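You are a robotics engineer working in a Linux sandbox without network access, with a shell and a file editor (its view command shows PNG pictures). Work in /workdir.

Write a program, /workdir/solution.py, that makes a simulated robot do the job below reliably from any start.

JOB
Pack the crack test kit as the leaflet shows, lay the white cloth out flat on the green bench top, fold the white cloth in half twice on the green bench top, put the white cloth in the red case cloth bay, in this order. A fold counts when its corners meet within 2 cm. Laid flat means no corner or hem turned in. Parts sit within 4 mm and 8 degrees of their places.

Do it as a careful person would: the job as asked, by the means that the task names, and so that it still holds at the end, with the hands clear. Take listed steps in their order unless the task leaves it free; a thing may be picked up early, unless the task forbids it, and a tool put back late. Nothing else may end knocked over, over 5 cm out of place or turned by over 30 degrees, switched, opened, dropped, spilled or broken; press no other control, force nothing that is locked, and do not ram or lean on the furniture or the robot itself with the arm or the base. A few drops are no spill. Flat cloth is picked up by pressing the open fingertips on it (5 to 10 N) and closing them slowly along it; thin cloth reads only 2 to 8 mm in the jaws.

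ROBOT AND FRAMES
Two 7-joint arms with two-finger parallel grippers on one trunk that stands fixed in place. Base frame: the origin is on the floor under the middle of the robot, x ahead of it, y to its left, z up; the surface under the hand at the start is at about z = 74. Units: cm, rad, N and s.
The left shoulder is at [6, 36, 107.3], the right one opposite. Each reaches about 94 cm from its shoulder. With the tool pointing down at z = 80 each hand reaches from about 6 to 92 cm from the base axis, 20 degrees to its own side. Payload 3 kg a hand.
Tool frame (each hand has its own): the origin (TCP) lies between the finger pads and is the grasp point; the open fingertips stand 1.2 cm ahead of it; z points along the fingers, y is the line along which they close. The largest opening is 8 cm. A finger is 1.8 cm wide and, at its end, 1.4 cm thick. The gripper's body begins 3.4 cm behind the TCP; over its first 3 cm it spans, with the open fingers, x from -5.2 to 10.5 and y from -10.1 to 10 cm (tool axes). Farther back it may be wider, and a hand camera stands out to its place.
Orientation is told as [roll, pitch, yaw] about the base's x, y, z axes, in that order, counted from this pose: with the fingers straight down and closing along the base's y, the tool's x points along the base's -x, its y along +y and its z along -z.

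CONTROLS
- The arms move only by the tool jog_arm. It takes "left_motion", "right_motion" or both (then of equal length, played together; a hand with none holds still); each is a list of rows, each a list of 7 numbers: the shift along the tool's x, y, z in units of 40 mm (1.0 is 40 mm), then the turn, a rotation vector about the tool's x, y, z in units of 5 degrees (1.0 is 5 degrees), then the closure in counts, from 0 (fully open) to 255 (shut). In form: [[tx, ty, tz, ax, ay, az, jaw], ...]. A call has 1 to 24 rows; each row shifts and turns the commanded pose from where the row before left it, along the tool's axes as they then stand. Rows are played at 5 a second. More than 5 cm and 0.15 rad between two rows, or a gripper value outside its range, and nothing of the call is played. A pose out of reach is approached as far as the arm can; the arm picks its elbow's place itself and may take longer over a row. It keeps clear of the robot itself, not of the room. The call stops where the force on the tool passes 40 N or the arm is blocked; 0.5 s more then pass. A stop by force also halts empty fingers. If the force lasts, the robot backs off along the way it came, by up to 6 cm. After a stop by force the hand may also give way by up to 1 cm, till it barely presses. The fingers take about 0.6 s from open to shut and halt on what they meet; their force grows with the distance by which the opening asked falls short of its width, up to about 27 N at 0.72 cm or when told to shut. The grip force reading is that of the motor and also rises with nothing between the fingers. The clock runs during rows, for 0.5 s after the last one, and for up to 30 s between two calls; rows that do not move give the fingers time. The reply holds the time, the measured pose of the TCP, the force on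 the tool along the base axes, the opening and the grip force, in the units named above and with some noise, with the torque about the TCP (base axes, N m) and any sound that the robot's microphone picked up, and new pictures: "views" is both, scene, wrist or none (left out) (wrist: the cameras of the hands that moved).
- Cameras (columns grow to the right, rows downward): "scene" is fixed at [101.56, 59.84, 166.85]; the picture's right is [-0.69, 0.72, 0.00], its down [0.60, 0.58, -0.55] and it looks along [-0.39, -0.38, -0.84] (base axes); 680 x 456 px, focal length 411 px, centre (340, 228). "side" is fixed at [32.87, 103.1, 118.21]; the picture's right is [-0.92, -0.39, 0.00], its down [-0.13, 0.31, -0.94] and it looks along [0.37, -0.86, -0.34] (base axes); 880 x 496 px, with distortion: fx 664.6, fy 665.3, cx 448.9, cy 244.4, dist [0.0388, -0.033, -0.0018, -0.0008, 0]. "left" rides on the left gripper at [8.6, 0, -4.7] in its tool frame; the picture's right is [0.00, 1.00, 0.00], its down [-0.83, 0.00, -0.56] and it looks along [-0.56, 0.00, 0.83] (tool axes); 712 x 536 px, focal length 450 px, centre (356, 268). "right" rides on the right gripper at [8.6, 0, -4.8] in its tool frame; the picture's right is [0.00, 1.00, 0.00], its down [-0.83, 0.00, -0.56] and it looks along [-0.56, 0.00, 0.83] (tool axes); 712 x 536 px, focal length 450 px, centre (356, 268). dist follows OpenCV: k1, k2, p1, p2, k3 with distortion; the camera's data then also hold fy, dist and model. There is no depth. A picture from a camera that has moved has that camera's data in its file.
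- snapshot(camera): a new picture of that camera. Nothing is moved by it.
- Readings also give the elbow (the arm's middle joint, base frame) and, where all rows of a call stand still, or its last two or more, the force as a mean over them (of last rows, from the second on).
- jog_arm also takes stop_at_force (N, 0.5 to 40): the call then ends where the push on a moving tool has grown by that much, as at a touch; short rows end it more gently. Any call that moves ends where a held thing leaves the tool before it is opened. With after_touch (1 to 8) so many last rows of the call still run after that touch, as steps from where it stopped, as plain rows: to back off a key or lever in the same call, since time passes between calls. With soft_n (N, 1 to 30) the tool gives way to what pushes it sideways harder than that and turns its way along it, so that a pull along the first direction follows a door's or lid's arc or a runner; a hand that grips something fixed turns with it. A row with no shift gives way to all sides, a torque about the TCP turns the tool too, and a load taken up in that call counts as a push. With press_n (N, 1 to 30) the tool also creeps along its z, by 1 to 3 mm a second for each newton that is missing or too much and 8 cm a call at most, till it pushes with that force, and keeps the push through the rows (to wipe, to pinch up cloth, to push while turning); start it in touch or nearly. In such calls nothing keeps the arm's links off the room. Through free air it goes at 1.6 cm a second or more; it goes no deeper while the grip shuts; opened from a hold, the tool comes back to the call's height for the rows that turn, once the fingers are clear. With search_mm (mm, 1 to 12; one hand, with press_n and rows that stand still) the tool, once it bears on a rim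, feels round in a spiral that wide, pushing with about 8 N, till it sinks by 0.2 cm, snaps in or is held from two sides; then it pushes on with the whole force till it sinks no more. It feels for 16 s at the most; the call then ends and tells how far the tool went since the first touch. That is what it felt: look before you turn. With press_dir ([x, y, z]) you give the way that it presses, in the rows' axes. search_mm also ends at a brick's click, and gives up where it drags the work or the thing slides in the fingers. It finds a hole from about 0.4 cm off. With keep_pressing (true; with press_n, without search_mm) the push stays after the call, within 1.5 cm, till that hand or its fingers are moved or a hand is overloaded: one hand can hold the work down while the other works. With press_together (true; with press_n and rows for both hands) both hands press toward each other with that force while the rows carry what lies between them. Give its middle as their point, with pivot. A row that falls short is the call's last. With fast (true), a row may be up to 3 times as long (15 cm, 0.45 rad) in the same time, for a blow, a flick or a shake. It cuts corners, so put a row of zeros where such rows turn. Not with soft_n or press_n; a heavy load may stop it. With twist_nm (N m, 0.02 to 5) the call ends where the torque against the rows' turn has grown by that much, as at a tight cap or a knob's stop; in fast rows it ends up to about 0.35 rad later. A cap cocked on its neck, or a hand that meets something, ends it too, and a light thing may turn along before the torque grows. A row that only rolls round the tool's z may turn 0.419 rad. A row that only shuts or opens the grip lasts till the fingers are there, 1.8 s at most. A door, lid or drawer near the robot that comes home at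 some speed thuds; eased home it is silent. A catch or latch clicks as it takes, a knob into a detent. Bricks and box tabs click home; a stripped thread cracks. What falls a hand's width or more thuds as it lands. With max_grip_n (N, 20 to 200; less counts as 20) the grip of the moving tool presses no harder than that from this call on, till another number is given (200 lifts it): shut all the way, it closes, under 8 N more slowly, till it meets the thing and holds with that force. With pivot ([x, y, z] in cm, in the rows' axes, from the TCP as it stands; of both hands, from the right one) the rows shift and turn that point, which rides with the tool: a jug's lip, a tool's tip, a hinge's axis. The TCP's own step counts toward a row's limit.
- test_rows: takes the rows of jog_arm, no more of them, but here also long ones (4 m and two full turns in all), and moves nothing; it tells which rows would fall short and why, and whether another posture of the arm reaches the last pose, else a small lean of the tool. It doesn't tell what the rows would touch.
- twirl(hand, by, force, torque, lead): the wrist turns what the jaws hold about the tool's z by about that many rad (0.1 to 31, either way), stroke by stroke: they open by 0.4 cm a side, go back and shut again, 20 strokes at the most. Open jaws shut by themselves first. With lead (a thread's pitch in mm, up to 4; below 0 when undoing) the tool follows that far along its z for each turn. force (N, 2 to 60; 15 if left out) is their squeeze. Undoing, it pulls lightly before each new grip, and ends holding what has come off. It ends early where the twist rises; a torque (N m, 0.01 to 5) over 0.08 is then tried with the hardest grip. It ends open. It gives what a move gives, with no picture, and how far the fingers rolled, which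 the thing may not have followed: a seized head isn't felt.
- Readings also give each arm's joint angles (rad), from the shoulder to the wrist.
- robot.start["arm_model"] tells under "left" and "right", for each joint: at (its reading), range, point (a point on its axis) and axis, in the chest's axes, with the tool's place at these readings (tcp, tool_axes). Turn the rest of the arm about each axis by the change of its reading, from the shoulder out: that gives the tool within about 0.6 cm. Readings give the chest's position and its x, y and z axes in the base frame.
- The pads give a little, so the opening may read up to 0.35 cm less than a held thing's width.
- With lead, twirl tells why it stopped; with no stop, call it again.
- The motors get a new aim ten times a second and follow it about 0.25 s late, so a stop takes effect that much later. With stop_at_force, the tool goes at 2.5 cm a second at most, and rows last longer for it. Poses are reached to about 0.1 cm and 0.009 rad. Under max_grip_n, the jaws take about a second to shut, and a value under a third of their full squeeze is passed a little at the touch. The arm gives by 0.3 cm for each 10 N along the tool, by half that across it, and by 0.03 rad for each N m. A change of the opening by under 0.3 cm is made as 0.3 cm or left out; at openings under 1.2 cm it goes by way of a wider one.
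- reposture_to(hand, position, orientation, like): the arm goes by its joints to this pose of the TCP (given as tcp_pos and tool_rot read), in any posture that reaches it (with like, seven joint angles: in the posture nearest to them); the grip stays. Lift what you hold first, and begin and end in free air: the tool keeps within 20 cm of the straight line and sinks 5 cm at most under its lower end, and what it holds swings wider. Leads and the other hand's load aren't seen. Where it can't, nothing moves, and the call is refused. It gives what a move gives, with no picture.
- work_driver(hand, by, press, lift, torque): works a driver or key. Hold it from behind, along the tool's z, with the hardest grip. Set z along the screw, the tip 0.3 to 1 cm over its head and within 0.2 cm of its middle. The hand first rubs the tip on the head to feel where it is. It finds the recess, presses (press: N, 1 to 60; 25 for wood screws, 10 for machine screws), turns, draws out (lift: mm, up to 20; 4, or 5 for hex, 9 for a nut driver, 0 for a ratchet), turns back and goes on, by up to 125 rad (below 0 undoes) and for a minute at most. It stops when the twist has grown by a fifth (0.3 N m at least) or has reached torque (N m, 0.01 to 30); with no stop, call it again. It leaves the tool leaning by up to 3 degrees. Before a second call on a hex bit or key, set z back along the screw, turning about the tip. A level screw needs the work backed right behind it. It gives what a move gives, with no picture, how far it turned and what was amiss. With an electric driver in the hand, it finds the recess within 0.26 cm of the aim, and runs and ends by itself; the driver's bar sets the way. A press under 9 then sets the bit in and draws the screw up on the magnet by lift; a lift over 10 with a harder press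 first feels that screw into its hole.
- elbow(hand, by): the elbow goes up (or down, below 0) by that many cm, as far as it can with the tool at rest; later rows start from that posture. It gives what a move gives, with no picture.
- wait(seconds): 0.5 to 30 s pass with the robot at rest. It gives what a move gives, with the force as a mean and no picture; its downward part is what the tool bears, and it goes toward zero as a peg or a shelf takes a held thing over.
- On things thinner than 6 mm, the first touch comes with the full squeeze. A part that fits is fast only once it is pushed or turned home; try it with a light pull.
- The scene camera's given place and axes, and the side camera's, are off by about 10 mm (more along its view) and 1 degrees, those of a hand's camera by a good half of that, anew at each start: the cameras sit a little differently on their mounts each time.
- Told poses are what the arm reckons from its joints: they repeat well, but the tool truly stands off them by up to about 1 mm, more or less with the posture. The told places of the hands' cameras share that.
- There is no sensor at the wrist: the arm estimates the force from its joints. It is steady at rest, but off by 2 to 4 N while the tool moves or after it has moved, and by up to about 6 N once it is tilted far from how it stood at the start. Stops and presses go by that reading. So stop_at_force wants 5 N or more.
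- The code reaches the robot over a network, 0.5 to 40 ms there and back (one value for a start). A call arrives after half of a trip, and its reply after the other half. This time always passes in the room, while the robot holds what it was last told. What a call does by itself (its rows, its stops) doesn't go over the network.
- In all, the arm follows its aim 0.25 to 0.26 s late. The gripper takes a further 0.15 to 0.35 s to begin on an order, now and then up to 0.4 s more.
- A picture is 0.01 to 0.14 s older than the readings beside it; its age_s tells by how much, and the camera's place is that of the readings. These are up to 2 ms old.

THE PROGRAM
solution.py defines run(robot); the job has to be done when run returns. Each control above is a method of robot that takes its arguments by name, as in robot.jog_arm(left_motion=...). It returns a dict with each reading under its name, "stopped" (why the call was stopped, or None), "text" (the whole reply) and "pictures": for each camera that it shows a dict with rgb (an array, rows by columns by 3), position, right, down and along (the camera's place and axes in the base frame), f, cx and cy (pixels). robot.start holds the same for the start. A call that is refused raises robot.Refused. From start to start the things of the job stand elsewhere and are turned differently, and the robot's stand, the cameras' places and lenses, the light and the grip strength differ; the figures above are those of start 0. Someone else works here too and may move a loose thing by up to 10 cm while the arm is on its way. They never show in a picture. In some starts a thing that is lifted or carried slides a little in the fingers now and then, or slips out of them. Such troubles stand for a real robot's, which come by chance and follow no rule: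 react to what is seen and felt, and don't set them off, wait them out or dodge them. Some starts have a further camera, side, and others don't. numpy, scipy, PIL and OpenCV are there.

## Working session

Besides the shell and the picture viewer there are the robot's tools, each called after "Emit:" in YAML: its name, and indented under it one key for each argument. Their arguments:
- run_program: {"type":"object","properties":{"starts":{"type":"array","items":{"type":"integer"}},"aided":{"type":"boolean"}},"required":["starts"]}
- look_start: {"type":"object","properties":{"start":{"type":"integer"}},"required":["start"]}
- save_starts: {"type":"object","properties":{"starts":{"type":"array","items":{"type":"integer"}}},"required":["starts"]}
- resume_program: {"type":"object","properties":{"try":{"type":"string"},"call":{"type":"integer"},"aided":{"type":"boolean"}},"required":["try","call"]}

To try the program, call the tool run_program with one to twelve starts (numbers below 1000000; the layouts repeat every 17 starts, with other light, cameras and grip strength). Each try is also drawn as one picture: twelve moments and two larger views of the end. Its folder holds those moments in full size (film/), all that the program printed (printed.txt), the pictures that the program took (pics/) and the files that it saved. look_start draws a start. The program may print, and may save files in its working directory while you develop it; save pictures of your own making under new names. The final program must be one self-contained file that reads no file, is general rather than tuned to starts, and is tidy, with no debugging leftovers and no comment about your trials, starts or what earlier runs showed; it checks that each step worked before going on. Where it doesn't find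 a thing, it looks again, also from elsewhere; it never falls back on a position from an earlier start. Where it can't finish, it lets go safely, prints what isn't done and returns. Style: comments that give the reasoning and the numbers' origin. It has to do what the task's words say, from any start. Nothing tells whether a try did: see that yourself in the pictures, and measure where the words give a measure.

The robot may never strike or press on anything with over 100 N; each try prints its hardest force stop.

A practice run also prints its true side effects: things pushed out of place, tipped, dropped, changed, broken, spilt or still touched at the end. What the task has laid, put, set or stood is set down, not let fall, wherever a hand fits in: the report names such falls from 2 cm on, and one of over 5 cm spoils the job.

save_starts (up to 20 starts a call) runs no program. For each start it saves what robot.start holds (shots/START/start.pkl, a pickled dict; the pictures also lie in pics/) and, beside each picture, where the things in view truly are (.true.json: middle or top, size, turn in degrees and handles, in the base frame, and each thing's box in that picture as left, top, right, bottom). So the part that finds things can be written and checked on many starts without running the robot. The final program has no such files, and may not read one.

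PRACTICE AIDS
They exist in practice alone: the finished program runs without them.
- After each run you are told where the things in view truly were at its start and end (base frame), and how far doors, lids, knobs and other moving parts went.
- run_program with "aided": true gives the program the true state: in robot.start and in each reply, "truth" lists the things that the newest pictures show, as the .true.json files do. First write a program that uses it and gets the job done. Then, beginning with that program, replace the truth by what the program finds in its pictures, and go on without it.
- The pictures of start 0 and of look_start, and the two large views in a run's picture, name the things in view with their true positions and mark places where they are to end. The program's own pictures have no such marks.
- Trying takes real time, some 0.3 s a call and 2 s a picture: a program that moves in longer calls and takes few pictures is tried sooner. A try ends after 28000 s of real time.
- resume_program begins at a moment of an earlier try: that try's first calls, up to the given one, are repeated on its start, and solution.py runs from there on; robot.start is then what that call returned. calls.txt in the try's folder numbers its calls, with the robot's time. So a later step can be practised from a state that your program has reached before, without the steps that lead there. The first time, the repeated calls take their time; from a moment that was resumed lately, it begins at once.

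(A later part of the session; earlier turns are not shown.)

```bash
cd /workdir && cat dev/m7_sheet.py dev/m9_main.py dev/t1.py dev/t_log.py
```

```text
# ---------------------------------------------------------------- seeing the cloth

CLOTH_SIDE = 37.0
STRIPE = 0.85
CELL = 0.1


def left_of(v):
    return np.array([-v[1], v[0]])


def bearing_of(v):
    return math.atan2(v[1], v[0])


def line_through(points):
    line = cv2.fitLine(points.astype(np.float32), cv2.DIST_HUBER, 0.1, 0.01, 0.01).ravel().astype(float)
    return line[2:], line[:2]


def crossing(first, second):
    (p, u), (q, v) = first, second
    return p + u * ((q - p) @ left_of(v)) / (u @ left_of(v))


@dataclass(frozen=True)
class Corner:
    """A corner of the cloth's outline, the ways its two legs run, and how unlike a true corner it is."""
    xy: np.ndarray
    legs: tuple
    doubt: float


class Sheet:
    """The cloth from above. The pictures are projected on the level z between the places low and high,
    each spot from the one that sees it most steeply; the cloth is the largest pale patch off the columns."""

    def __init__(self, views, low, high, z, columns=()):
        self.low = np.array(low)
        xs, ys = (np.arange(a, b, CELL) for a, b in zip(low, high))
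        spots = lattice(xs, ys, [z]).reshape(len(xs), len(ys), 3)
        steepest, cover, self.light, self.blue = np.zeros((4, len(xs), len(ys)), np.float32)
        for view in views:
            pixels = np.clip(view.project(spots), -9, 9999).astype(np.float32)
            pale = (1 - view.map("bench")) * (1 - view.map("red")) * (1 - view.map("dark"))
            free, pale, tones = (cv2.remap(layer, pixels, None, cv2.INTER_LINEAR) for layer in (view.map("free"), pale, view.tones))
            steep = (free > 0.99) * unit(view.eye - spots)[..., 2]
            better = steep > steepest
            steepest[better], cover[better] = steep[better], pale[better]
            self.light[better], self.blue[better] = tones[better, 2], tones[better, 1] - tones[better, 0]
        coarse = spots[::5, ::5]
        taken = np.min([np.ones(coarse.shape[:2])] + [column.distance(coarse) for column in columns], axis=0) < 0.4
        cover[np.kron(taken, np.ones((5, 5), bool))[:len(xs), :len(ys)]] = 0
        patches, _ = ndimage.label(ndimage.binary_opening(cv2.GaussianBlur(cover, (0, 0), 1) > 0.5, iterations=2))
        self.mask = ndimage.binary_fill_holes(patches == 1 + np.bincount(patches.ravel(), minlength=2)[1:].argmax())
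        self.area = self.mask.sum() * CELL ** 2
        # Less than half the twice folded cloth is no cloth.
        self.found = self.area > CLOTH_SIDE ** 2 / 8
        self.whole = self.found and not (ndimage.binary_dilation(self.mask, iterations=4) & (steepest == 0)).any()
        if self.found:
            contour = max(cv2.findContours(self.mask.astype(np.uint8), cv2.RETR_EXTERNAL, cv2.CHAIN_APPROX_NONE)[0], key=len)
            ring = ndimage.gaussian_filter1d(self.low + CELL * contour[:, 0, ::-1], 1.5, axis=0, mode="wrap")
            run = np.r_[0, np.cumsum(np.linalg.norm(np.diff(ring, axis=0), axis=1))]
            self.outline = np.transpose([np.interp(np.arange(0, run[-1], CELL), run, ring[:, i]) for i in (0, 1)])
            self.middle = self.low + CELL * np.argwhere(self.mask).mean(0)
            self.depth = CELL * ndimage.distance_transform_edt(self.mask)

    def read(self, layer, xy):
        return ndimage.map_coordinates(layer, np.moveaxis((xy - self.low) / CELL, -1, 0), order=1)

    def profile(self, layer, xy, along, steps):
        """The layer along a line through xy, as a mean over 1.2 cm across it."""
        return self.read(layer, xy + steps[:, None, None] * along + np.linspace(-0.6, 0.6, 7)[:, None] * left_of(along)).mean(1)

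    def edge(self, xy, outward):
        """How far outward from xy the cloth ends; 0 where no edge is seen within 4 cm."""
        steps = np.arange(-4, 4.01, CELL / 2)
        covered = self.profile(self.mask.astype(float), xy, outward, steps) > 0.5
        return steps[covered].max() if covered.any() and not covered[-1] else 0.0

    def stripe(self, xy, along):
        """How far along from xy the middle of the nearest blue stripe lies."""
        steps = np.arange(-4, 4.01, CELL / 2)
        blue = ndimage.gaussian_filter1d(self.profile(self.blue, xy, along, steps), STRIPE / CELL)
        return steps[np.argmax(np.where(np.abs(steps) < 2.5, blue, -9))]

    def inner_spots(self, depth):
        """Spots 1 cm apart that lie at least this far inside the outline."""
        return self.low + np.argwhere(self.depth[::10, ::10] > depth) * 10 * CELL

    def corners(self):
        """The outline's corners, the likeliest first. A true corner is square, its hems are straight and
        the pattern runs along them; where a crease meets a hem, that hem runs slantwise into the corner."""
        ring, reach, corners = self.outline, round(3.5 / CELL), []
        ahead, back = (unit(np.roll(ring, shift, 0) - ring) for shift in (-reach, reach))
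        sharpness = np.where(self.read(self.depth, ring + ahead + back) > 0, dot(ahead, back), -1)
        for index in np.flatnonzero((sharpness > -0.6) & (sharpness == ndimage.maximum_filter1d(sharpness, reach, mode="wrap"))):
            sides = [ring[(index + way * np.arange(6, reach)) % len(ring)] for way in (1, -1)]
            lines = [line_through(side) for side in sides]
            legs = tuple(u * np.sign(u @ (p - ring[index])) for p, u in lines)
            if abs(legs[0] @ legs[1]) < 0.7:
                xy, steps = crossing(*lines), np.arange(0.5, 3.7, 0.2)
                light = self.read(self.light, xy + steps[:, None, None] * legs[0] + steps[:, None] * legs[1])
                slantwise = (light - light.mean(0) - light.mean(1)[:, None] + light.mean()).std()
                crooked = max(np.std((side - p) @ left_of(u)) for side, (p, u) in zip(sides, lines))
                corners.append(Corner(xy, legs, abs(legs[0] @ legs[1]) / 0.3 + slantwise / 0.03 + crooked / 0.1))
        return sorted(corners, key=lambda corner: corner.doubt)

    def quad(self, angle):
        """The four sides' crossings, near left, near right, far right and far left for one who faces about
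        the heading angle, and the heading that is truly square to the cloth."""
        middle, _, degrees = cv2.minAreaRect(self.outline.astype(np.float32))
        angle += wrap(math.radians(degrees) - angle, math.pi / 2)
        local = (self.outline - middle) @ turn_z(angle)[:2, :2]
        local /= np.abs(local).max(0)
        lines = [line_through(self.outline[(local[:, axis] * sign > 0) & (np.abs(local[:, 1 - axis]) < np.minimum(0.8, np.abs(local[:, axis])))])
                 for axis, sign in ((1, 1), (0, -1), (1, -1), (0, 1))]
        corners = np.array([crossing(lines[i], lines[(i + 1) % 4]) for i in range(4)])
        return corners, bearing_of(corners[2] + corners[3] - corners[0] - corners[1])

    def misfit(self, angle, depth, width):
        """By how much its sides are shorter and longer than those of a rectangle, and its corners blunt."""
        corners = self.quad(angle)[0]
        excess = np.linalg.norm(corners - np.roll(corners, -1, 0), axis=1) - [width, depth, width, depth]
        return -excess.min(), excess.max(), np.linalg.norm(self.outline - corners[:, None], axis=2).min(1).max()


# ---------------------------------------------------------------- the job

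def stow_cloth(w):
    """After a mishap the cloth is spread and folded anew."""
    for _ in range(3):
        try:
            w.doing = 1
            flat = lay_flat(w)
            w.doing = 2
            first, second = stripe_errors(flat)
            square = fold_to_square(w, fold_to_strip(w, flat, first), second)
            w.doing = 3
            return put_in_bay(w, square)
        except Mishap as mishap:
            reason = mishap
            drop_over_bench(w)
    raise Unfinished(reason)


STEPS = ["packing the kit", "laying the cloth flat", "folding it twice", "putting it in the bay"]


def run(robot):
    w = Workplace(robot)
    try:
        w.survey()
        pack(w)
        stow_cloth(w)
    except Unfinished as reason:
        print(f"Not done: {', '.join(STEPS[w.doing:])} ({reason}).")
    for hand in HANDS:
        w.park(hand)

trace('calibrate', 'search_part', 'plan_transfer', 'find_in_fingers+', 'take', 'lower_into', 'transfer', 'is_there', 'find_again', 'Case.fitted', 'plan_lift', 'pinch', 'is_flat', 'Sheet.misfit', 'laying_place', 'slide+',
      'pinch_middle_line', 'stripe_errors', 'folding_place', 'Sheet.edge', 'Sheet.stripe', 'turn_brush+', 'rub_brush', 'is_perched', 'drop_over_bench')
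VAR = {}
def note(*a): LOG.note(*a)
def corners_now():
    t = LOG.T.get('white cloth') or {}; return t, np.array(t.get('own_corners', np.zeros((4, 3))))
def cl(tag, line=True):
    t, c = corners_now()
    d = lambda i, j: np.linalg.norm(c[i, :2] - c[j, :2])
    m = {'flat': t.get('lies_open'), 'seen': t.get('lies_open'), 'strip': '%.1f/%.1f' % (d(0, 3), d(1, 2))}.get(tag, '%.1f' % max(d(i, j) for i in range(4) for j in range(4)))
    LOG.note('CLOTH', tag, m, c.tolist(), t.get('lies_open'), t.get('top_z'))
    if line: LOG.line += ' %s %s' % (tag, m)
def note_cloth(tag): cl(tag, False)
def peek(w, tag, hands=('right',)):
    for h in hands: LOG.snapshot(camera=h)
    cl(tag, False)
def choose(robot):
    import random, os, re
    m = re.search(r'start(\d+)', os.getcwd())
    n = int(m[1]) if m else int(robot.start['pictures']['left']['rgb'].astype(np.int64).sum())
    VAR.update({'flip': n % 2, 'lean': 1 - n % 2, 'bay': [(4.2, 3.4, 10), (5.4, 4.6, 10), (5.4, 4.6, 16), (5.4, 4.6, 16)]})
    LOG.note('VAR', VAR, os.getcwd()); LOG.line = 'flip%d' % VAR['flip']
def after(name, f):
    g = globals()[name]
    def h(*a, **k):
        try: r = g(*a, **k)
        except (Mishap, Unfinished) as e: LOG.note('RAISED', name, e); LOG.line += ' !' + name; raise
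        f(r, *a); return r
    globals()[name] = h
def mark(t): LOG.line += t
after('pack', lambda r, w: (LOG.note('mounts', w.cameras['left'].mount, w.cameras['right'].mount), mark(' packed %d' % LOG.t)))
after('spread', lambda *a: mark(' S')); after('smooth', lambda *a: mark('m'))
after('lay_flat', lambda *a: cl('flat'))
after('fold_to_strip', lambda s, *a: (cl('strip'), s.misfit(0, 18.5, 37)))
after('fold_to_square', lambda s, *a: (cl('square'), s.misfit(0, 18.5, 18.5)))
after('put_in_bay', lambda s, *a: (cl('bay'), s.misfit(1.57, 18.5, 18.5)))
real_run = run
@logged
def run(robot):
    LOG.cap = 600; choose(robot); real_run(robot); mark(' t%d' % LOG.t)


import pickle, traceback
class Logged:
    """dev only: logs every call; truth goes to the log and is hidden from the program"""
    def __init__(s, robot):
        s._r = robot; s.start = robot.start; s.Refused = robot.Refused; s.log = []; s.notes = []; s.T = {}; s.t = 0; s.cap = 1e9; s.line = ''; s.add('start', {}, robot.start)
    def add(s, name, k, r):
        e = {a: b for a, b in r.items() if a != 'pictures'}
        e['pictures'] = {c: {a: b for a, b in p.items() if a != 'rgb'} for c, p in (r.get('pictures') or {}).items()}
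        s.log.append((name, k, e)); s.t = r.get('t', s.t)
        for t in r.get('truth') or []: s.T[t['name']] = t
        if r.get('stopped'): s.note('STOP', r['stopped'][:200])
    def note(s, *a):
        with np.printoptions(precision=2, suppress=True, linewidth=200):
            s.notes.append('[%d %.0fs] ' % (len(s.log) - 1, s.t) + ' '.join('%.2f' % v if isinstance(v, float) else str(v) for v in a))
    def __getattr__(s, name):
        def f(**k):
            if s.t > s.cap: raise RuntimeError('cap')
            r = getattr(s._r, name)(**k); s.add(name, k, r); return r
        return f
    def save(s):
        pickle.dump(s.log, open('log.pkl', 'wb')); open('notes.txt', 'w').write('\n'.join(s.notes) + '\n')

LOG = None
def short(v):
    if isinstance(v, Part): return '%s%s%s' % (v.kind.name, np.round(v.foot, 2).tolist(), ('y%.2f' % v.yaw if v.kind.half_length else '') + ('' if v.axes[2, 2] > .999 else ' up%s' % np.round(v.axes[:, 2], 2).tolist()))
    if isinstance(v, Pose): return 'P%s y%.2f t%.2f r%.2f g%.1f' % (np.round(v.p, 1).tolist(), v.yaw, v.tilt, v.roll, v.gap)
    if isinstance(v, Case): return 'case%s %.3f' % (np.round(v.middle, 2).tolist(), v.yaw)
    if isinstance(v, Kind): return v.name
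    if isinstance(v, (float, np.floating)): return '%.2f' % v
    if isinstance(v, np.ndarray): return str(np.round(v, 2).tolist()) if v.size <= 12 else 'arr'
    if isinstance(v, (tuple, list)): return '(' + ' '.join(short(a) for a in v[:6]) + ')'
    if isinstance(v, dict): return '{' + ' '.join('%s:%s' % (a, short(b)) for a, b in v.items()) + '}'
    if isinstance(v, (str, bool, int, np.bool_, np.integer)) or v is None: return str(v)
    return getattr(v, 'brief', '-')

def traced(f, name, args=False):
    def g(*a, **k):
        r = f(*a, **k); LOG.note(name, short([x for x in a if short(x) != '-']) if args else '', '->', short(r)); return r
    return g

def trace(*names):
    for n in names:
        args = n.endswith('+'); n = n.rstrip('+')
        if '.' in n:
            c, m = n.split('.'); setattr(globals()[c], m, traced(getattr(globals()[c], m), n, args))
        else: globals()[n] = traced(globals()[n], n, args)

def logged(go):
    def run(robot):
        global LOG
        LOG = Logged(robot)
        try: go(LOG)
        except Exception: LOG.note(traceback.format_exc()); LOG.line += ' ' + traceback.format_exc().strip().split('\n')[-1][:90]
        finally: LOG.save(); print(LOG.line)
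    return run
```

```bash
cd /workdir && cat dev/m1_motion.py dev/m2_room.py dev/m3_vision.py
```

```text
import math
from dataclasses import dataclass, replace

import cv2
import numpy as np
from scipy import ndimage
from scipy.optimize import least_squares
from scipy.spatial.transform import Rotation

BENCH_Z = 74.0
HANDS = ("left", "right")
OTHER = {"left": "right", "right": "left"}
SHOULDER = {"left": np.array([6.0, 36.0, 107.3]), "right": np.array([6.0, -36.0, 107.3])}
TOOL_DOWN = np.diag([-1.0, 1.0, -1.0])
UP = np.array([0.0, 0.0, 1.0])
FINGERTIP = 1.2
FELL_SHORT = "the arm fell short"


class Unfinished(Exception):
    """A step cannot be completed."""


def unit(v):
    v = np.asarray(v, float)
    return v / np.maximum(np.linalg.norm(v, axis=-1, keepdims=True), 1e-9)


def heading(angle):
    return np.array([math.cos(angle), math.sin(angle)])


def wrap(angle, period=2 * math.pi):
    return (angle + period / 2) % period - period / 2


def at(xy, z):
    return np.array([xy[0], xy[1], z], float)


def turn_z(angle):
    c, s = math.cos(angle), math.sin(angle)
    return np.array([[c, -s, 0.0], [s, c, 0.0], [0.0, 0.0, 1.0]])


@dataclass(frozen=True)
class Pose:
    """A tool pose: place of the TCP, heading, forward tilt of the fingers, sideways roll, opening."""
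    p: np.ndarray
    yaw: float = 0.0
    tilt: float = 0.0
    roll: float = 0.0
    gap: float = 8.0

    @property
    def axes(self):
        angles = np.stack(np.broadcast_arrays(self.roll, -self.tilt, self.yaw), -1)
        return Rotation.from_euler("xyz", angles).as_matrix() @ TOOL_DOWN

    def but(self, **changes):
        return replace(self, **changes)

    def moved(self, by):
        return replace(self, p=self.p + by)

    def at_height(self, z):
        return replace(self, p=at(self.p, z))

    def toward(self, other, share):
        return Pose(*(a + (b - a) * share for a, b in zip(
            (self.p, self.yaw, self.tilt, self.roll, self.gap),
            (other.p, other.yaw, other.tilt, other.roll, other.gap))))


class Arms:
    def __init__(self, robot):
        self.robot = robot
        self.reply = robot.start
        self.aim = {}
        for hand in HANDS:
            self.aim[hand] = Pose(np.zeros(3))
            gap = 0.0 if self.reply[hand + "_grip_force"] > 5 else min(8.0, self.width(hand) + 0.02)
            self.aim[hand] = self.measured(hand).but(gap=gap)

    def width(self, hand):
        return self.reply[hand + "_width"]

    def force(self, hand):
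        return np.array(self.reply.get(hand + "_mean force", self.reply[hand + "_wrist_force"]), float)

    def measured(self, hand):
        roll, pitch, yaw = self.reply[hand + "_tool_rot"]
        aim = self.aim[hand]
        return Pose(np.array(self.reply[hand + "_tcp_pos"], float), aim.yaw + wrap(yaw - aim.yaw), -pitch, roll, aim.gap)

    def _steps(self, paths, step, turn):
        now = {hand: self.aim[hand] for hand in paths}
        steps = []
        for goals in zip(*paths.values()):
            goals = dict(zip(paths, goals))
            count = 1
            for hand, goal in goals.items():
                a = now[hand]
                angle = math.hypot(abs(goal.yaw - a.yaw) + abs(goal.roll - a.roll), goal.tilt - a.tilt)
                count = max(count, math.ceil(np.linalg.norm(goal.p - a.p) / step - 1e-6), math.ceil(angle / turn))
            steps += [{hand: now[hand].toward(goals[hand], i / count) for hand in goals} for i in range(1, count + 1)]
            now = goals
        return steps

    def _rows(self, hand, steps):
        rows, before = [], self.aim[hand]
        for poses in steps:
            pose, axes = poses[hand], before.axes
            turn = Rotation.from_matrix(axes.T @ pose.axes).as_rotvec(degrees=True)
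            closure = min(255.0, max(0.0, 255 * (1 - pose.gap / 8)))
            rows.append([float(v) for v in (*(axes.T @ (pose.p - before.p) / 4), *(turn / 5), closure)])
            before = pose
        return rows

    def _follow(self, hand, now):
        """Where the arm fell short or crept, later rows count from where it is. Errors under 0.25 cm
        and 0.013 rad are only the joints' friction, and the command itself is still the aim."""
        aim = self.aim[hand]
        if np.linalg.norm(aim.p - now.p) > 0.25:
            aim = aim.but(p=now.p)
        if Rotation.from_matrix(aim.axes.T @ now.axes).magnitude() > 0.013:
            aim = now.but(p=aim.p)
        self.aim[hand] = aim

    def play(self, paths, step=4.0, turn=0.13, **options):
        """Moves the hands through their lists of poses, in step. Returns why it stopped, or None."""
        steps = self._steps(paths, step, turn)
        for first in range(0, len(steps), 24):
            chunk = steps[first:first + 24]
            lines = {hand: [self.aim[hand]] + [poses[hand] for poses in chunk] for hand in paths}
            self.reply = self.robot.jog_arm(**{hand + "_motion": self._rows(hand, chunk) for hand in paths}, **options)
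            stopped = self.reply["stopped"]
            if "press_n" not in options and any(np.linalg.norm(self.measured(hand).p - line[-1].p) > 2.0 for hand, line in lines.items()):
                stopped = stopped or FELL_SHORT
            for hand, line in lines.items():
                self.aim[hand] = line[-1]
                now = self.measured(hand)
                if stopped:
                    fine = [a.toward(b, s) for a, b in zip(line, line[1:]) for s in np.linspace(0, 1, 11)]
                    self.aim[hand] = min(fine, key=lambda q: np.linalg.norm(q.p - now.p) + 5 * abs(q.yaw - now.yaw) + 5 * abs(q.tilt - now.tilt))
                self._follow(hand, now)
            if stopped:
                return stopped
        return None

    def would_reach(self, paths):
        steps = self._steps(paths, 400.0, 10.0)
        return "fall short" not in self.robot.test_rows(**{hand + "_motion": self._rows(hand, steps) for hand in paths})["text"]

    def twist(self, hand):
        """How far the upper arm has rolled from elbow up, or the forearm beyond the 0.7 rad that sideways leans need.
        The arm lets both drift to keep other joints off their ends."""
        joints = self.reply[hand + "_joint angles"]
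        return max(abs(joints[2]), abs(joints[4]) - 0.7)

    def reposture(self, hand, pose, like):
        try:
            self.reply = self.robot.reposture_to(hand=hand, position=pose.p.tolist(), orientation=[pose.roll, -pose.tilt, pose.yaw], like=like)
        except self.robot.Refused:
            return
        self.aim[hand] = pose.but(gap=self.aim[hand].gap)
        self._follow(hand, self.measured(hand))

    def move(self, hand, *poses, **options):
        return self.play({hand: list(poses)}, **options)

    def set_gap(self, hand, gap, **options):
        self.aim[hand] = self.aim[hand].but(gap=gap)
        return self.move(hand, self.aim[hand], **options)


# ---------------------------------------------------------------- reach and clearance

@dataclass(frozen=True)
class Column:
    """An obstacle that stands on the bench: a box with rounded corners, up to the height top."""
    middle: np.ndarray
    top: float
    half: tuple = (0.0, 0.0)
    radius: float = 0.0
    yaw: float = 0.0

    def distance(self, points):
        local = np.abs((points[..., :2] - self.middle) @ turn_z(self.yaw)[:2, :2]) - self.half
        beside = np.linalg.norm(np.maximum(local, 0), axis=-1) + np.minimum(local.max(-1), 0) - self.radius
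        above = points[..., 2] - self.top
        return np.hypot(np.maximum(beside, 0), np.maximum(above, 0)) + np.minimum(np.maximum(beside, above), 0)


def lattice(*axes):
    return np.stack(np.meshgrid(*axes, indexing="ij"), -1).reshape(-1, len(axes))


# The rigid part of the hand in the tool frame: body, connector, camera with its bracket.
HAND_POINTS = np.vstack([lattice([-1.7, 1.7], np.linspace(-10.3, 10.3, 11), [-3.4]),
                         lattice([-2.4, 2.4], np.linspace(-10.3, 10.3, 11), [-5.5, -9.5]),
                         lattice([-3.2, 3.2], np.linspace(-10.0, 10.0, 7), [-13.0]),
                         lattice([-5.2, -3.6], [-1.5, 0.0, 1.5], [-4.0, -6.3, -8.6]),
                         lattice([7.4, 9.2, 11.1], [-2.1, 0.0, 2.1], [-4.7, -6.7, -8.8]),
                         lattice([4.8], [-2.0, 2.0], [-7.0])])


def finger_points(gap):
    section = np.array([[0.0, 1.2], [1.4, 1.2], [1.4, -0.3], [2.0, -1.5], [2.6, -2.7]])
    return np.array([[x, side * (gap / 2 + y), z] for x in (-0.9, 0.9) for side in (-1, 1) for y, z in section])


def dot(a, b):
    return (a * b).sum(-1)


class Postures:
    """How an arm stands, elbow up, for each of a list of tool poses (link lengths from arm_model)."""

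    def __init__(self, hand, poses):
        p, yaw, tilt, roll = (np.array(v) for v in zip(*((q.p, q.yaw, q.tilt, q.roll) for q in poses)))
        self.p, self.axes, self.gap = p, Pose(p, yaw, tilt, roll).axes, max(q.gap for q in poses)
        fingers = self.axes[..., 2]
        flange = p - 20.7 * fingers
        wrist = flange + 8.8 * unit(SHOULDER[hand] - flange)
        for _ in range(3):
            span = np.linalg.norm(wrist - SHOULDER[hand], axis=-1)
            line = unit(wrist - SHOULDER[hand])
            left = unit(np.cross(UP, line))
            # Upper arm (32.7) and forearm (39.3) form a triangle; the forearm's axis is 0.21 rad steeper.
            drop = np.arccos(np.clip((39.3 ** 2 + span ** 2 - 32.7 ** 2) / (78.6 * span), -1, 1))[:, None] + 0.21
            forearm = np.cos(drop) * line - np.sin(drop) * np.cross(line, left)
            hinge = np.cross(forearm, fingers)
            # The wrist's hinge is square to forearm and fingers. It stays level when they are in line.
            level = np.abs(dot(fingers, left)) < 0.15
            across = unit(np.where(level[:, None], left - dot(left, fingers)[:, None] * fingers, hinge))
            wrist = flange - 8.8 * np.cross(fingers, across)
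        twist = yaw + wrap(np.arctan2(-dot(across, self.axes[..., 0]), dot(across, self.axes[..., 1])) - yaw)
        twist *= 1 if hand == "left" else -1
        bend = np.arctan2(dot(hinge, across), dot(forearm, fingers))
        # Margins in cm (a rad counts 10): elbow stretched or folded, the last joint's ends, wrist bent
        # too far either way, and a hinge that stands on end.
        self.elbow_spare = np.minimum(71.3 - span, span - 27.0)
        self.spare = np.min([self.elbow_spare, 10 * (1.9 - twist), 10 * (twist + 3.45), 10 * (2.25 - bend),
                             10 * (bend - np.where(level, -0.3, 0.3)), 10 * dot(across, left) - 2], axis=0)
        # Balls that cover the wrist, its housing (13 cm to the arm's left) and the forearm.
        back, side, self.radii = np.array([(0, 0, 5.6), (0, 4, 5.3), (0, 8.5, 5.0), (7, 8, 4.2), (14, 7, 4.0),
                                           (20, 3, 5.5), (27, 0, 6.0)]).T
        self.balls = wrist[:, None] - back[:, None] * forearm[:, None] + side[:, None] * across[:, None]

    def clearance(self, columns, load=None):
        """The least distance of the arm, and of a load's points (tool frame), from the obstacles.
        These are solid down to the bench, so a clear pose can also be reached straight from above."""
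        local = np.vstack([HAND_POINTS, finger_points(self.gap)] + ([] if load is None else [load]))
        points = np.concatenate([self.p[:, None] + local @ self.axes.transpose(0, 2, 1), self.balls], 1)
        radii = np.r_[np.zeros(len(local)), self.radii]
        over_bench = points[:, :len(HAND_POINTS), 2].min(1) - BENCH_Z
        return np.min([over_bench] + [(column.distance(points) - radii).min(1) for column in columns], axis=0)


def between(a, b):
    count = math.ceil(max(np.linalg.norm(b.p - a.p) / 2.0, abs(b.yaw - a.yaw) / 0.2, abs(b.tilt - a.tilt) / 0.2, 1))
    return [a.toward(b, i / count) for i in range(count + 1)]


def route(hand, start, goal, columns, load=None, margin=1.5):
    """Up, across and down: the lowest way that clears everything by the margin."""
    options = []
    for z in np.arange(min(start.p[2], goal.p[2]), max(start.p[2], goal.p[2], 120.0) + 1, 1.5):
        ends = [q.at_height(max(z, q.p[2])) for q in (start, goal)]
        options.append((Postures(hand, between(*ends)).clearance(columns, load).min(), ends))
        if options[-1][0] >= margin:
            break
    return max(options, key=lambda option: option[0])[1] + [goal]


CAMERA_PLACE = np.array([8.6, 0.0, -4.75])
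CAMERA_AXIS = np.array([-0.556, 0.0, 0.831])
CAMERA_SLANT = 0.59


def looking(hand, xy, distance, yaw):
    """The pose from which the hand's camera sees xy in its middle, as steeply as the arm allows."""
    poses = [Pose(np.zeros(3), yaw, slant - CAMERA_SLANT) for slant in sorted(np.arange(-0.4, 0.91, 0.05), key=abs)]
    poses = [q.but(p=at(xy, BENCH_Z) - q.axes @ (CAMERA_PLACE + distance * CAMERA_AXIS)) for q in poses]
    return poses[np.argmax(np.minimum(Postures(hand, poses).spare, 1.0))]


# ---------------------------------------------------------------- pictures

# Colours as ranges of (red - green, blue - green, brightness), in logarithms and counted from the
# bench top in the same picture, which takes out the light's and the camera's cast.
ANY = (-9.0, 9.0)
COLOURS = {"bench": ((-0.16, 0.12), (-0.14, 0.11), (-0.85, 0.5)),
           "red": ((0.75, 9.0), (-0.2, 9.0), ANY),
           "blue": ((-9.0, 0.4), (0.36, 9.0), ANY),
           "yellow": (ANY, (-9.0, -0.6), ANY),
           "wood": ((0.33, 0.8), (-0.55, -0.04), (-0.8, 0.7)),
           "white": ((0.13, 0.45), (0.0, 0.36), (-0.2, 9.0)),
           "dark": ((0.05, 0.5), (-0.05, 0.45), (-9.0, -0.2)),
           "glossy": ((0.03, 0.5), (-0.08, 0.45), (-9.0, 0.6))}
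# How the logarithms of red, green and blue change from any background to a thing of that colour.
HINTS = {"red": (1, -1, 0), "blue": (-1, 0, 1), "yellow": (0.5, 0.5, -1), "wood": (1, 0, -1), "white": (0.7, 0, 0.3),
         "dark": (-0.2, -0.6, -0.2), "glossy": (-0.2, -0.6, -0.2), None: (0, 0, 0)}


class Camera:
    """What is learnt about a hand's camera: how it sits off its told place (shift and turn, in its
    own axes), and the colour in which it sees the bench."""

    def __init__(self):
        self.mount = np.zeros(6)
        self.bench = None


class View:
    """One picture, with the pose of the hand that took it."""

    def __init__(self, picture, camera, hand_pose):
        self.picture, self.camera, self.hand_pose = picture, camera, hand_pose
        self.sharp = cv2.GaussianBlur(picture["rgb"].astype(np.float32), (0, 0), 0.7)
        red, green, blue = np.moveaxis(np.log(cv2.GaussianBlur(self.sharp, (0, 0), 0.9) + 4), -1, 0)
        tones = np.stack([red - green, blue - green, (red + green + blue) / 3], -1)
        greenish = (tones[..., 0] < -0.08) & (tones[..., 1] < 0.02) & (tones[..., 1] > -0.6)
        if greenish.mean() > 0.08 or camera.bench is None:
            camera.bench = np.median(tones[greenish] if greenish.any() else tones[0], axis=0)
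        self.tones = tones - camera.bench
        self.maps = {"free": self._beside_fingers()}

    def _beside_fingers(self):
        free = np.zeros(self.sharp.shape[:2], np.uint8)
        free[3:-3, 3:-3] = 1
        pose = self.hand_pose
        for finger in finger_points(pose.gap).reshape(2, 2, -1, 3).swapaxes(0, 1):
            corners = self.project(pose.p + finger.reshape(-1, 3) @ pose.axes.T)
            hull = cv2.convexHull(np.clip(corners, -3000, 3000).astype(np.int32))
            cv2.fillConvexPoly(free, hull, 0)
            cv2.polylines(free, [hull], True, 0, 50)
        return free.astype(np.float32)

    def frame(self, mount=None):
        mount = self.camera.mount if mount is None else mount
        axes = np.array([self.picture[name] for name in ("right", "down", "along")]).T
        return self.picture["position"] + axes @ mount[:3], axes @ Rotation.from_rotvec(mount[3:]).as_matrix()

    @property
    def eye(self):
        return self.frame()[0]

    def project(self, points, mount=None):
        eye, axes = self.frame(mount)
        local = (points - eye) @ axes
        centre = np.array([self.picture["cx"], self.picture["cy"]]) - 0.5
        return self.picture["f"] * local[..., :2] / np.maximum(local[..., 2:], 0.1) + centre

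    def map(self, colour):
        """How far each pixel has that colour, from 0 to 1."""
        if colour not in self.maps:
            low, high = np.array(COLOURS[colour], np.float32).T
            inside = np.minimum(self.tones - low, high - self.tones) / np.float32([0.08, 0.08, 0.2])
            self.maps[colour] = np.clip(inside.min(-1) + 0.5, 0, 1) * self.maps["free"]
        return self.maps[colour]

    def read(self, pixels, colour):
        column, row = (np.clip(np.rint(pixels[..., i]), 0, self.sharp.shape[1 - i] - 1).astype(int) for i in (0, 1))
        return self.map(colour)[row, column]

    def snap(self, edges, reach, mount=None):
        """For the points of a model's edges, the picture's edges within reach cm across them.
        Returns their pixels, the normals, which points are in view and which have found an edge."""
        pixels = self.project(edges.points, mount)
        normals = unit(self.project(edges.points + 0.01 * edges.tangents, mount) - pixels)[:, ::-1] * [-1, 1]
        normals *= np.where(dot(normals, self.project(edges.inside, mount) - pixels) < 0, -1, 1)[:, None]
        reach = np.clip(reach * self.picture["f"] / np.linalg.norm(edges.points - self.eye, axis=1), 1.5, 30.0)[:, None]
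        offsets = np.arange(-reach.max() - 2.5, reach.max() + 2.51, 0.25)
        line = np.clip(pixels[:, None] + normals[:, None] * offsets[:, None], -9, 9999).astype(np.float32)
        profile = cv2.remap(self.sharp, line[..., 0], line[..., 1], cv2.INTER_CUBIC, borderMode=cv2.BORDER_REPLICATE)
        slope, offsets = np.linalg.norm(profile[:, 9:-5] - profile[:, 5:-9], axis=2), offsets[8:-8]
        before, here, after = slope[:, :-2], slope[:, 1:-1], slope[:, 2:]
        step = np.log((np.maximum(profile[:, 16:], 0) + 4) / (np.maximum(profile[:, :-16], 0) + 4))
        fitting = (dot(step, edges.hints[:, None]) > 0.08) | ~edges.hints.any(1)[:, None]
        # A slope of 4 grey levels a pixel stands out of the grain; of two edges the nearer is preferred.
        merit = fitting * (here > 4) * (here >= np.maximum(before, after)) * np.sqrt(here) * np.maximum(1.3 - (offsets / reach) ** 2, 0)
        best = np.arange(len(pixels)), merit.argmax(1)
        shift = offsets[best[1]] + 0.125 * (before - after)[best] / np.minimum((before - 2 * here + after)[best], -1e-3)
        in_view = self.read(pixels, "free") > 0
        return pixels + normals * shift[:, None], normals, in_view, in_view & (merit[best] > 0)


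@dataclass(frozen=True)
class Edges:
    """Points on a model's edges with the way the edge runs, a point on the thing's side of it,
    how the colour changes toward that side (see HINTS), and whether the edge shows at all."""
    points: np.ndarray
    tangents: np.ndarray
    inside: np.ndarray
    hints: np.ndarray
    shown: np.ndarray

    @staticmethod
    def of(curves):
        """From a list of (points, tangents, inside, colour, shown)."""
        rows = [np.broadcast_arrays(points, tangents, inside, HINTS[colour], shown) for points, tangents, inside, colour, shown in curves]
        *vectors, shown = (np.vstack(column) for column in zip(*rows))
        return Edges(*vectors, shown[:, 0])

    def placed(self, origin, axes):
        return replace(self, points=origin + self.points @ axes.T, tangents=self.tangents @ axes.T, inside=origin + self.inside @ axes.T)


def behind(parts, points, eye):
    """Which points the parts hide from the eye."""
    hidden = np.zeros(len(points), bool)
    for part in parts:
        rays, to_balls = unit(points - eye), part.balls - eye
        depth = rays @ to_balls.T
        near = dot(to_balls, to_balls) - depth ** 2 < (part.kind.radius + 0.3) ** 2
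        hidden |= (near & (depth < np.linalg.norm(points - eye, axis=1)[:, None] + 1)).any(1)
    return hidden


def agreement(views, spots):
    """For many candidate places at once, how far groups of spots have their colours, over all views.
    spots(eye) gives [(colour, points), ...] with the points as candidates x spots x 3."""
    hits = seen = 0
    for view in views:
        groups = [(colour, view.project(points)) for colour, points in spots(view.eye)]
        hits = hits + np.array([view.read(pixels, colour).mean(-1) for colour, pixels in groups])
        seen = seen + np.array([view.read(pixels, "free").mean(-1) for _, pixels in groups])
    return hits / np.maximum(seen, 0.5)


def fit_edges(views, model, spread, reaches, screens=(), mount=lambda x: None):
    """Fits the corrections x of a thing, model(x), to the pictures. spread is how far each may be off
    (0 fixes it), reaches how far edges are sought in each round, screens are parts that may hide it.
    Returns x and the support: the share of its edges in view that lie on an edge of the picture."""
    spread = np.array(spread, float)
    x = np.zeros(len(spread))
    for reach in reaches:
        found, expected = [], 0
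        for view in views:
            own = model(x * spread).own_edges(view.eye)
            edges = own.placed(*model(x * spread).frame)
            pixels, normals, in_view, hit = view.snap(edges, reach, mount(x * spread))
            shown = edges.shown & ~behind(screens, edges.points, view.eye)
            found.append((view, own.points[hit & shown], pixels[hit & shown], normals[hit & shown]))
            expected += (in_view & shown).sum()

        def misses(x):
            origin, axes = model(x * spread).frame
            return np.concatenate([dot(view.project(origin + points @ axes.T, mount(x * spread)) - pixels, normals)
                                   for view, points, pixels, normals in found])

        x = least_squares(lambda x: np.r_[misses(x), x], x, loss="cauchy", f_scale=max(0.7, 8 * reach), max_nfev=15).x
    return x * spread, (np.abs(misses(x)) < 1.8).sum() / max(expected, 16)
```

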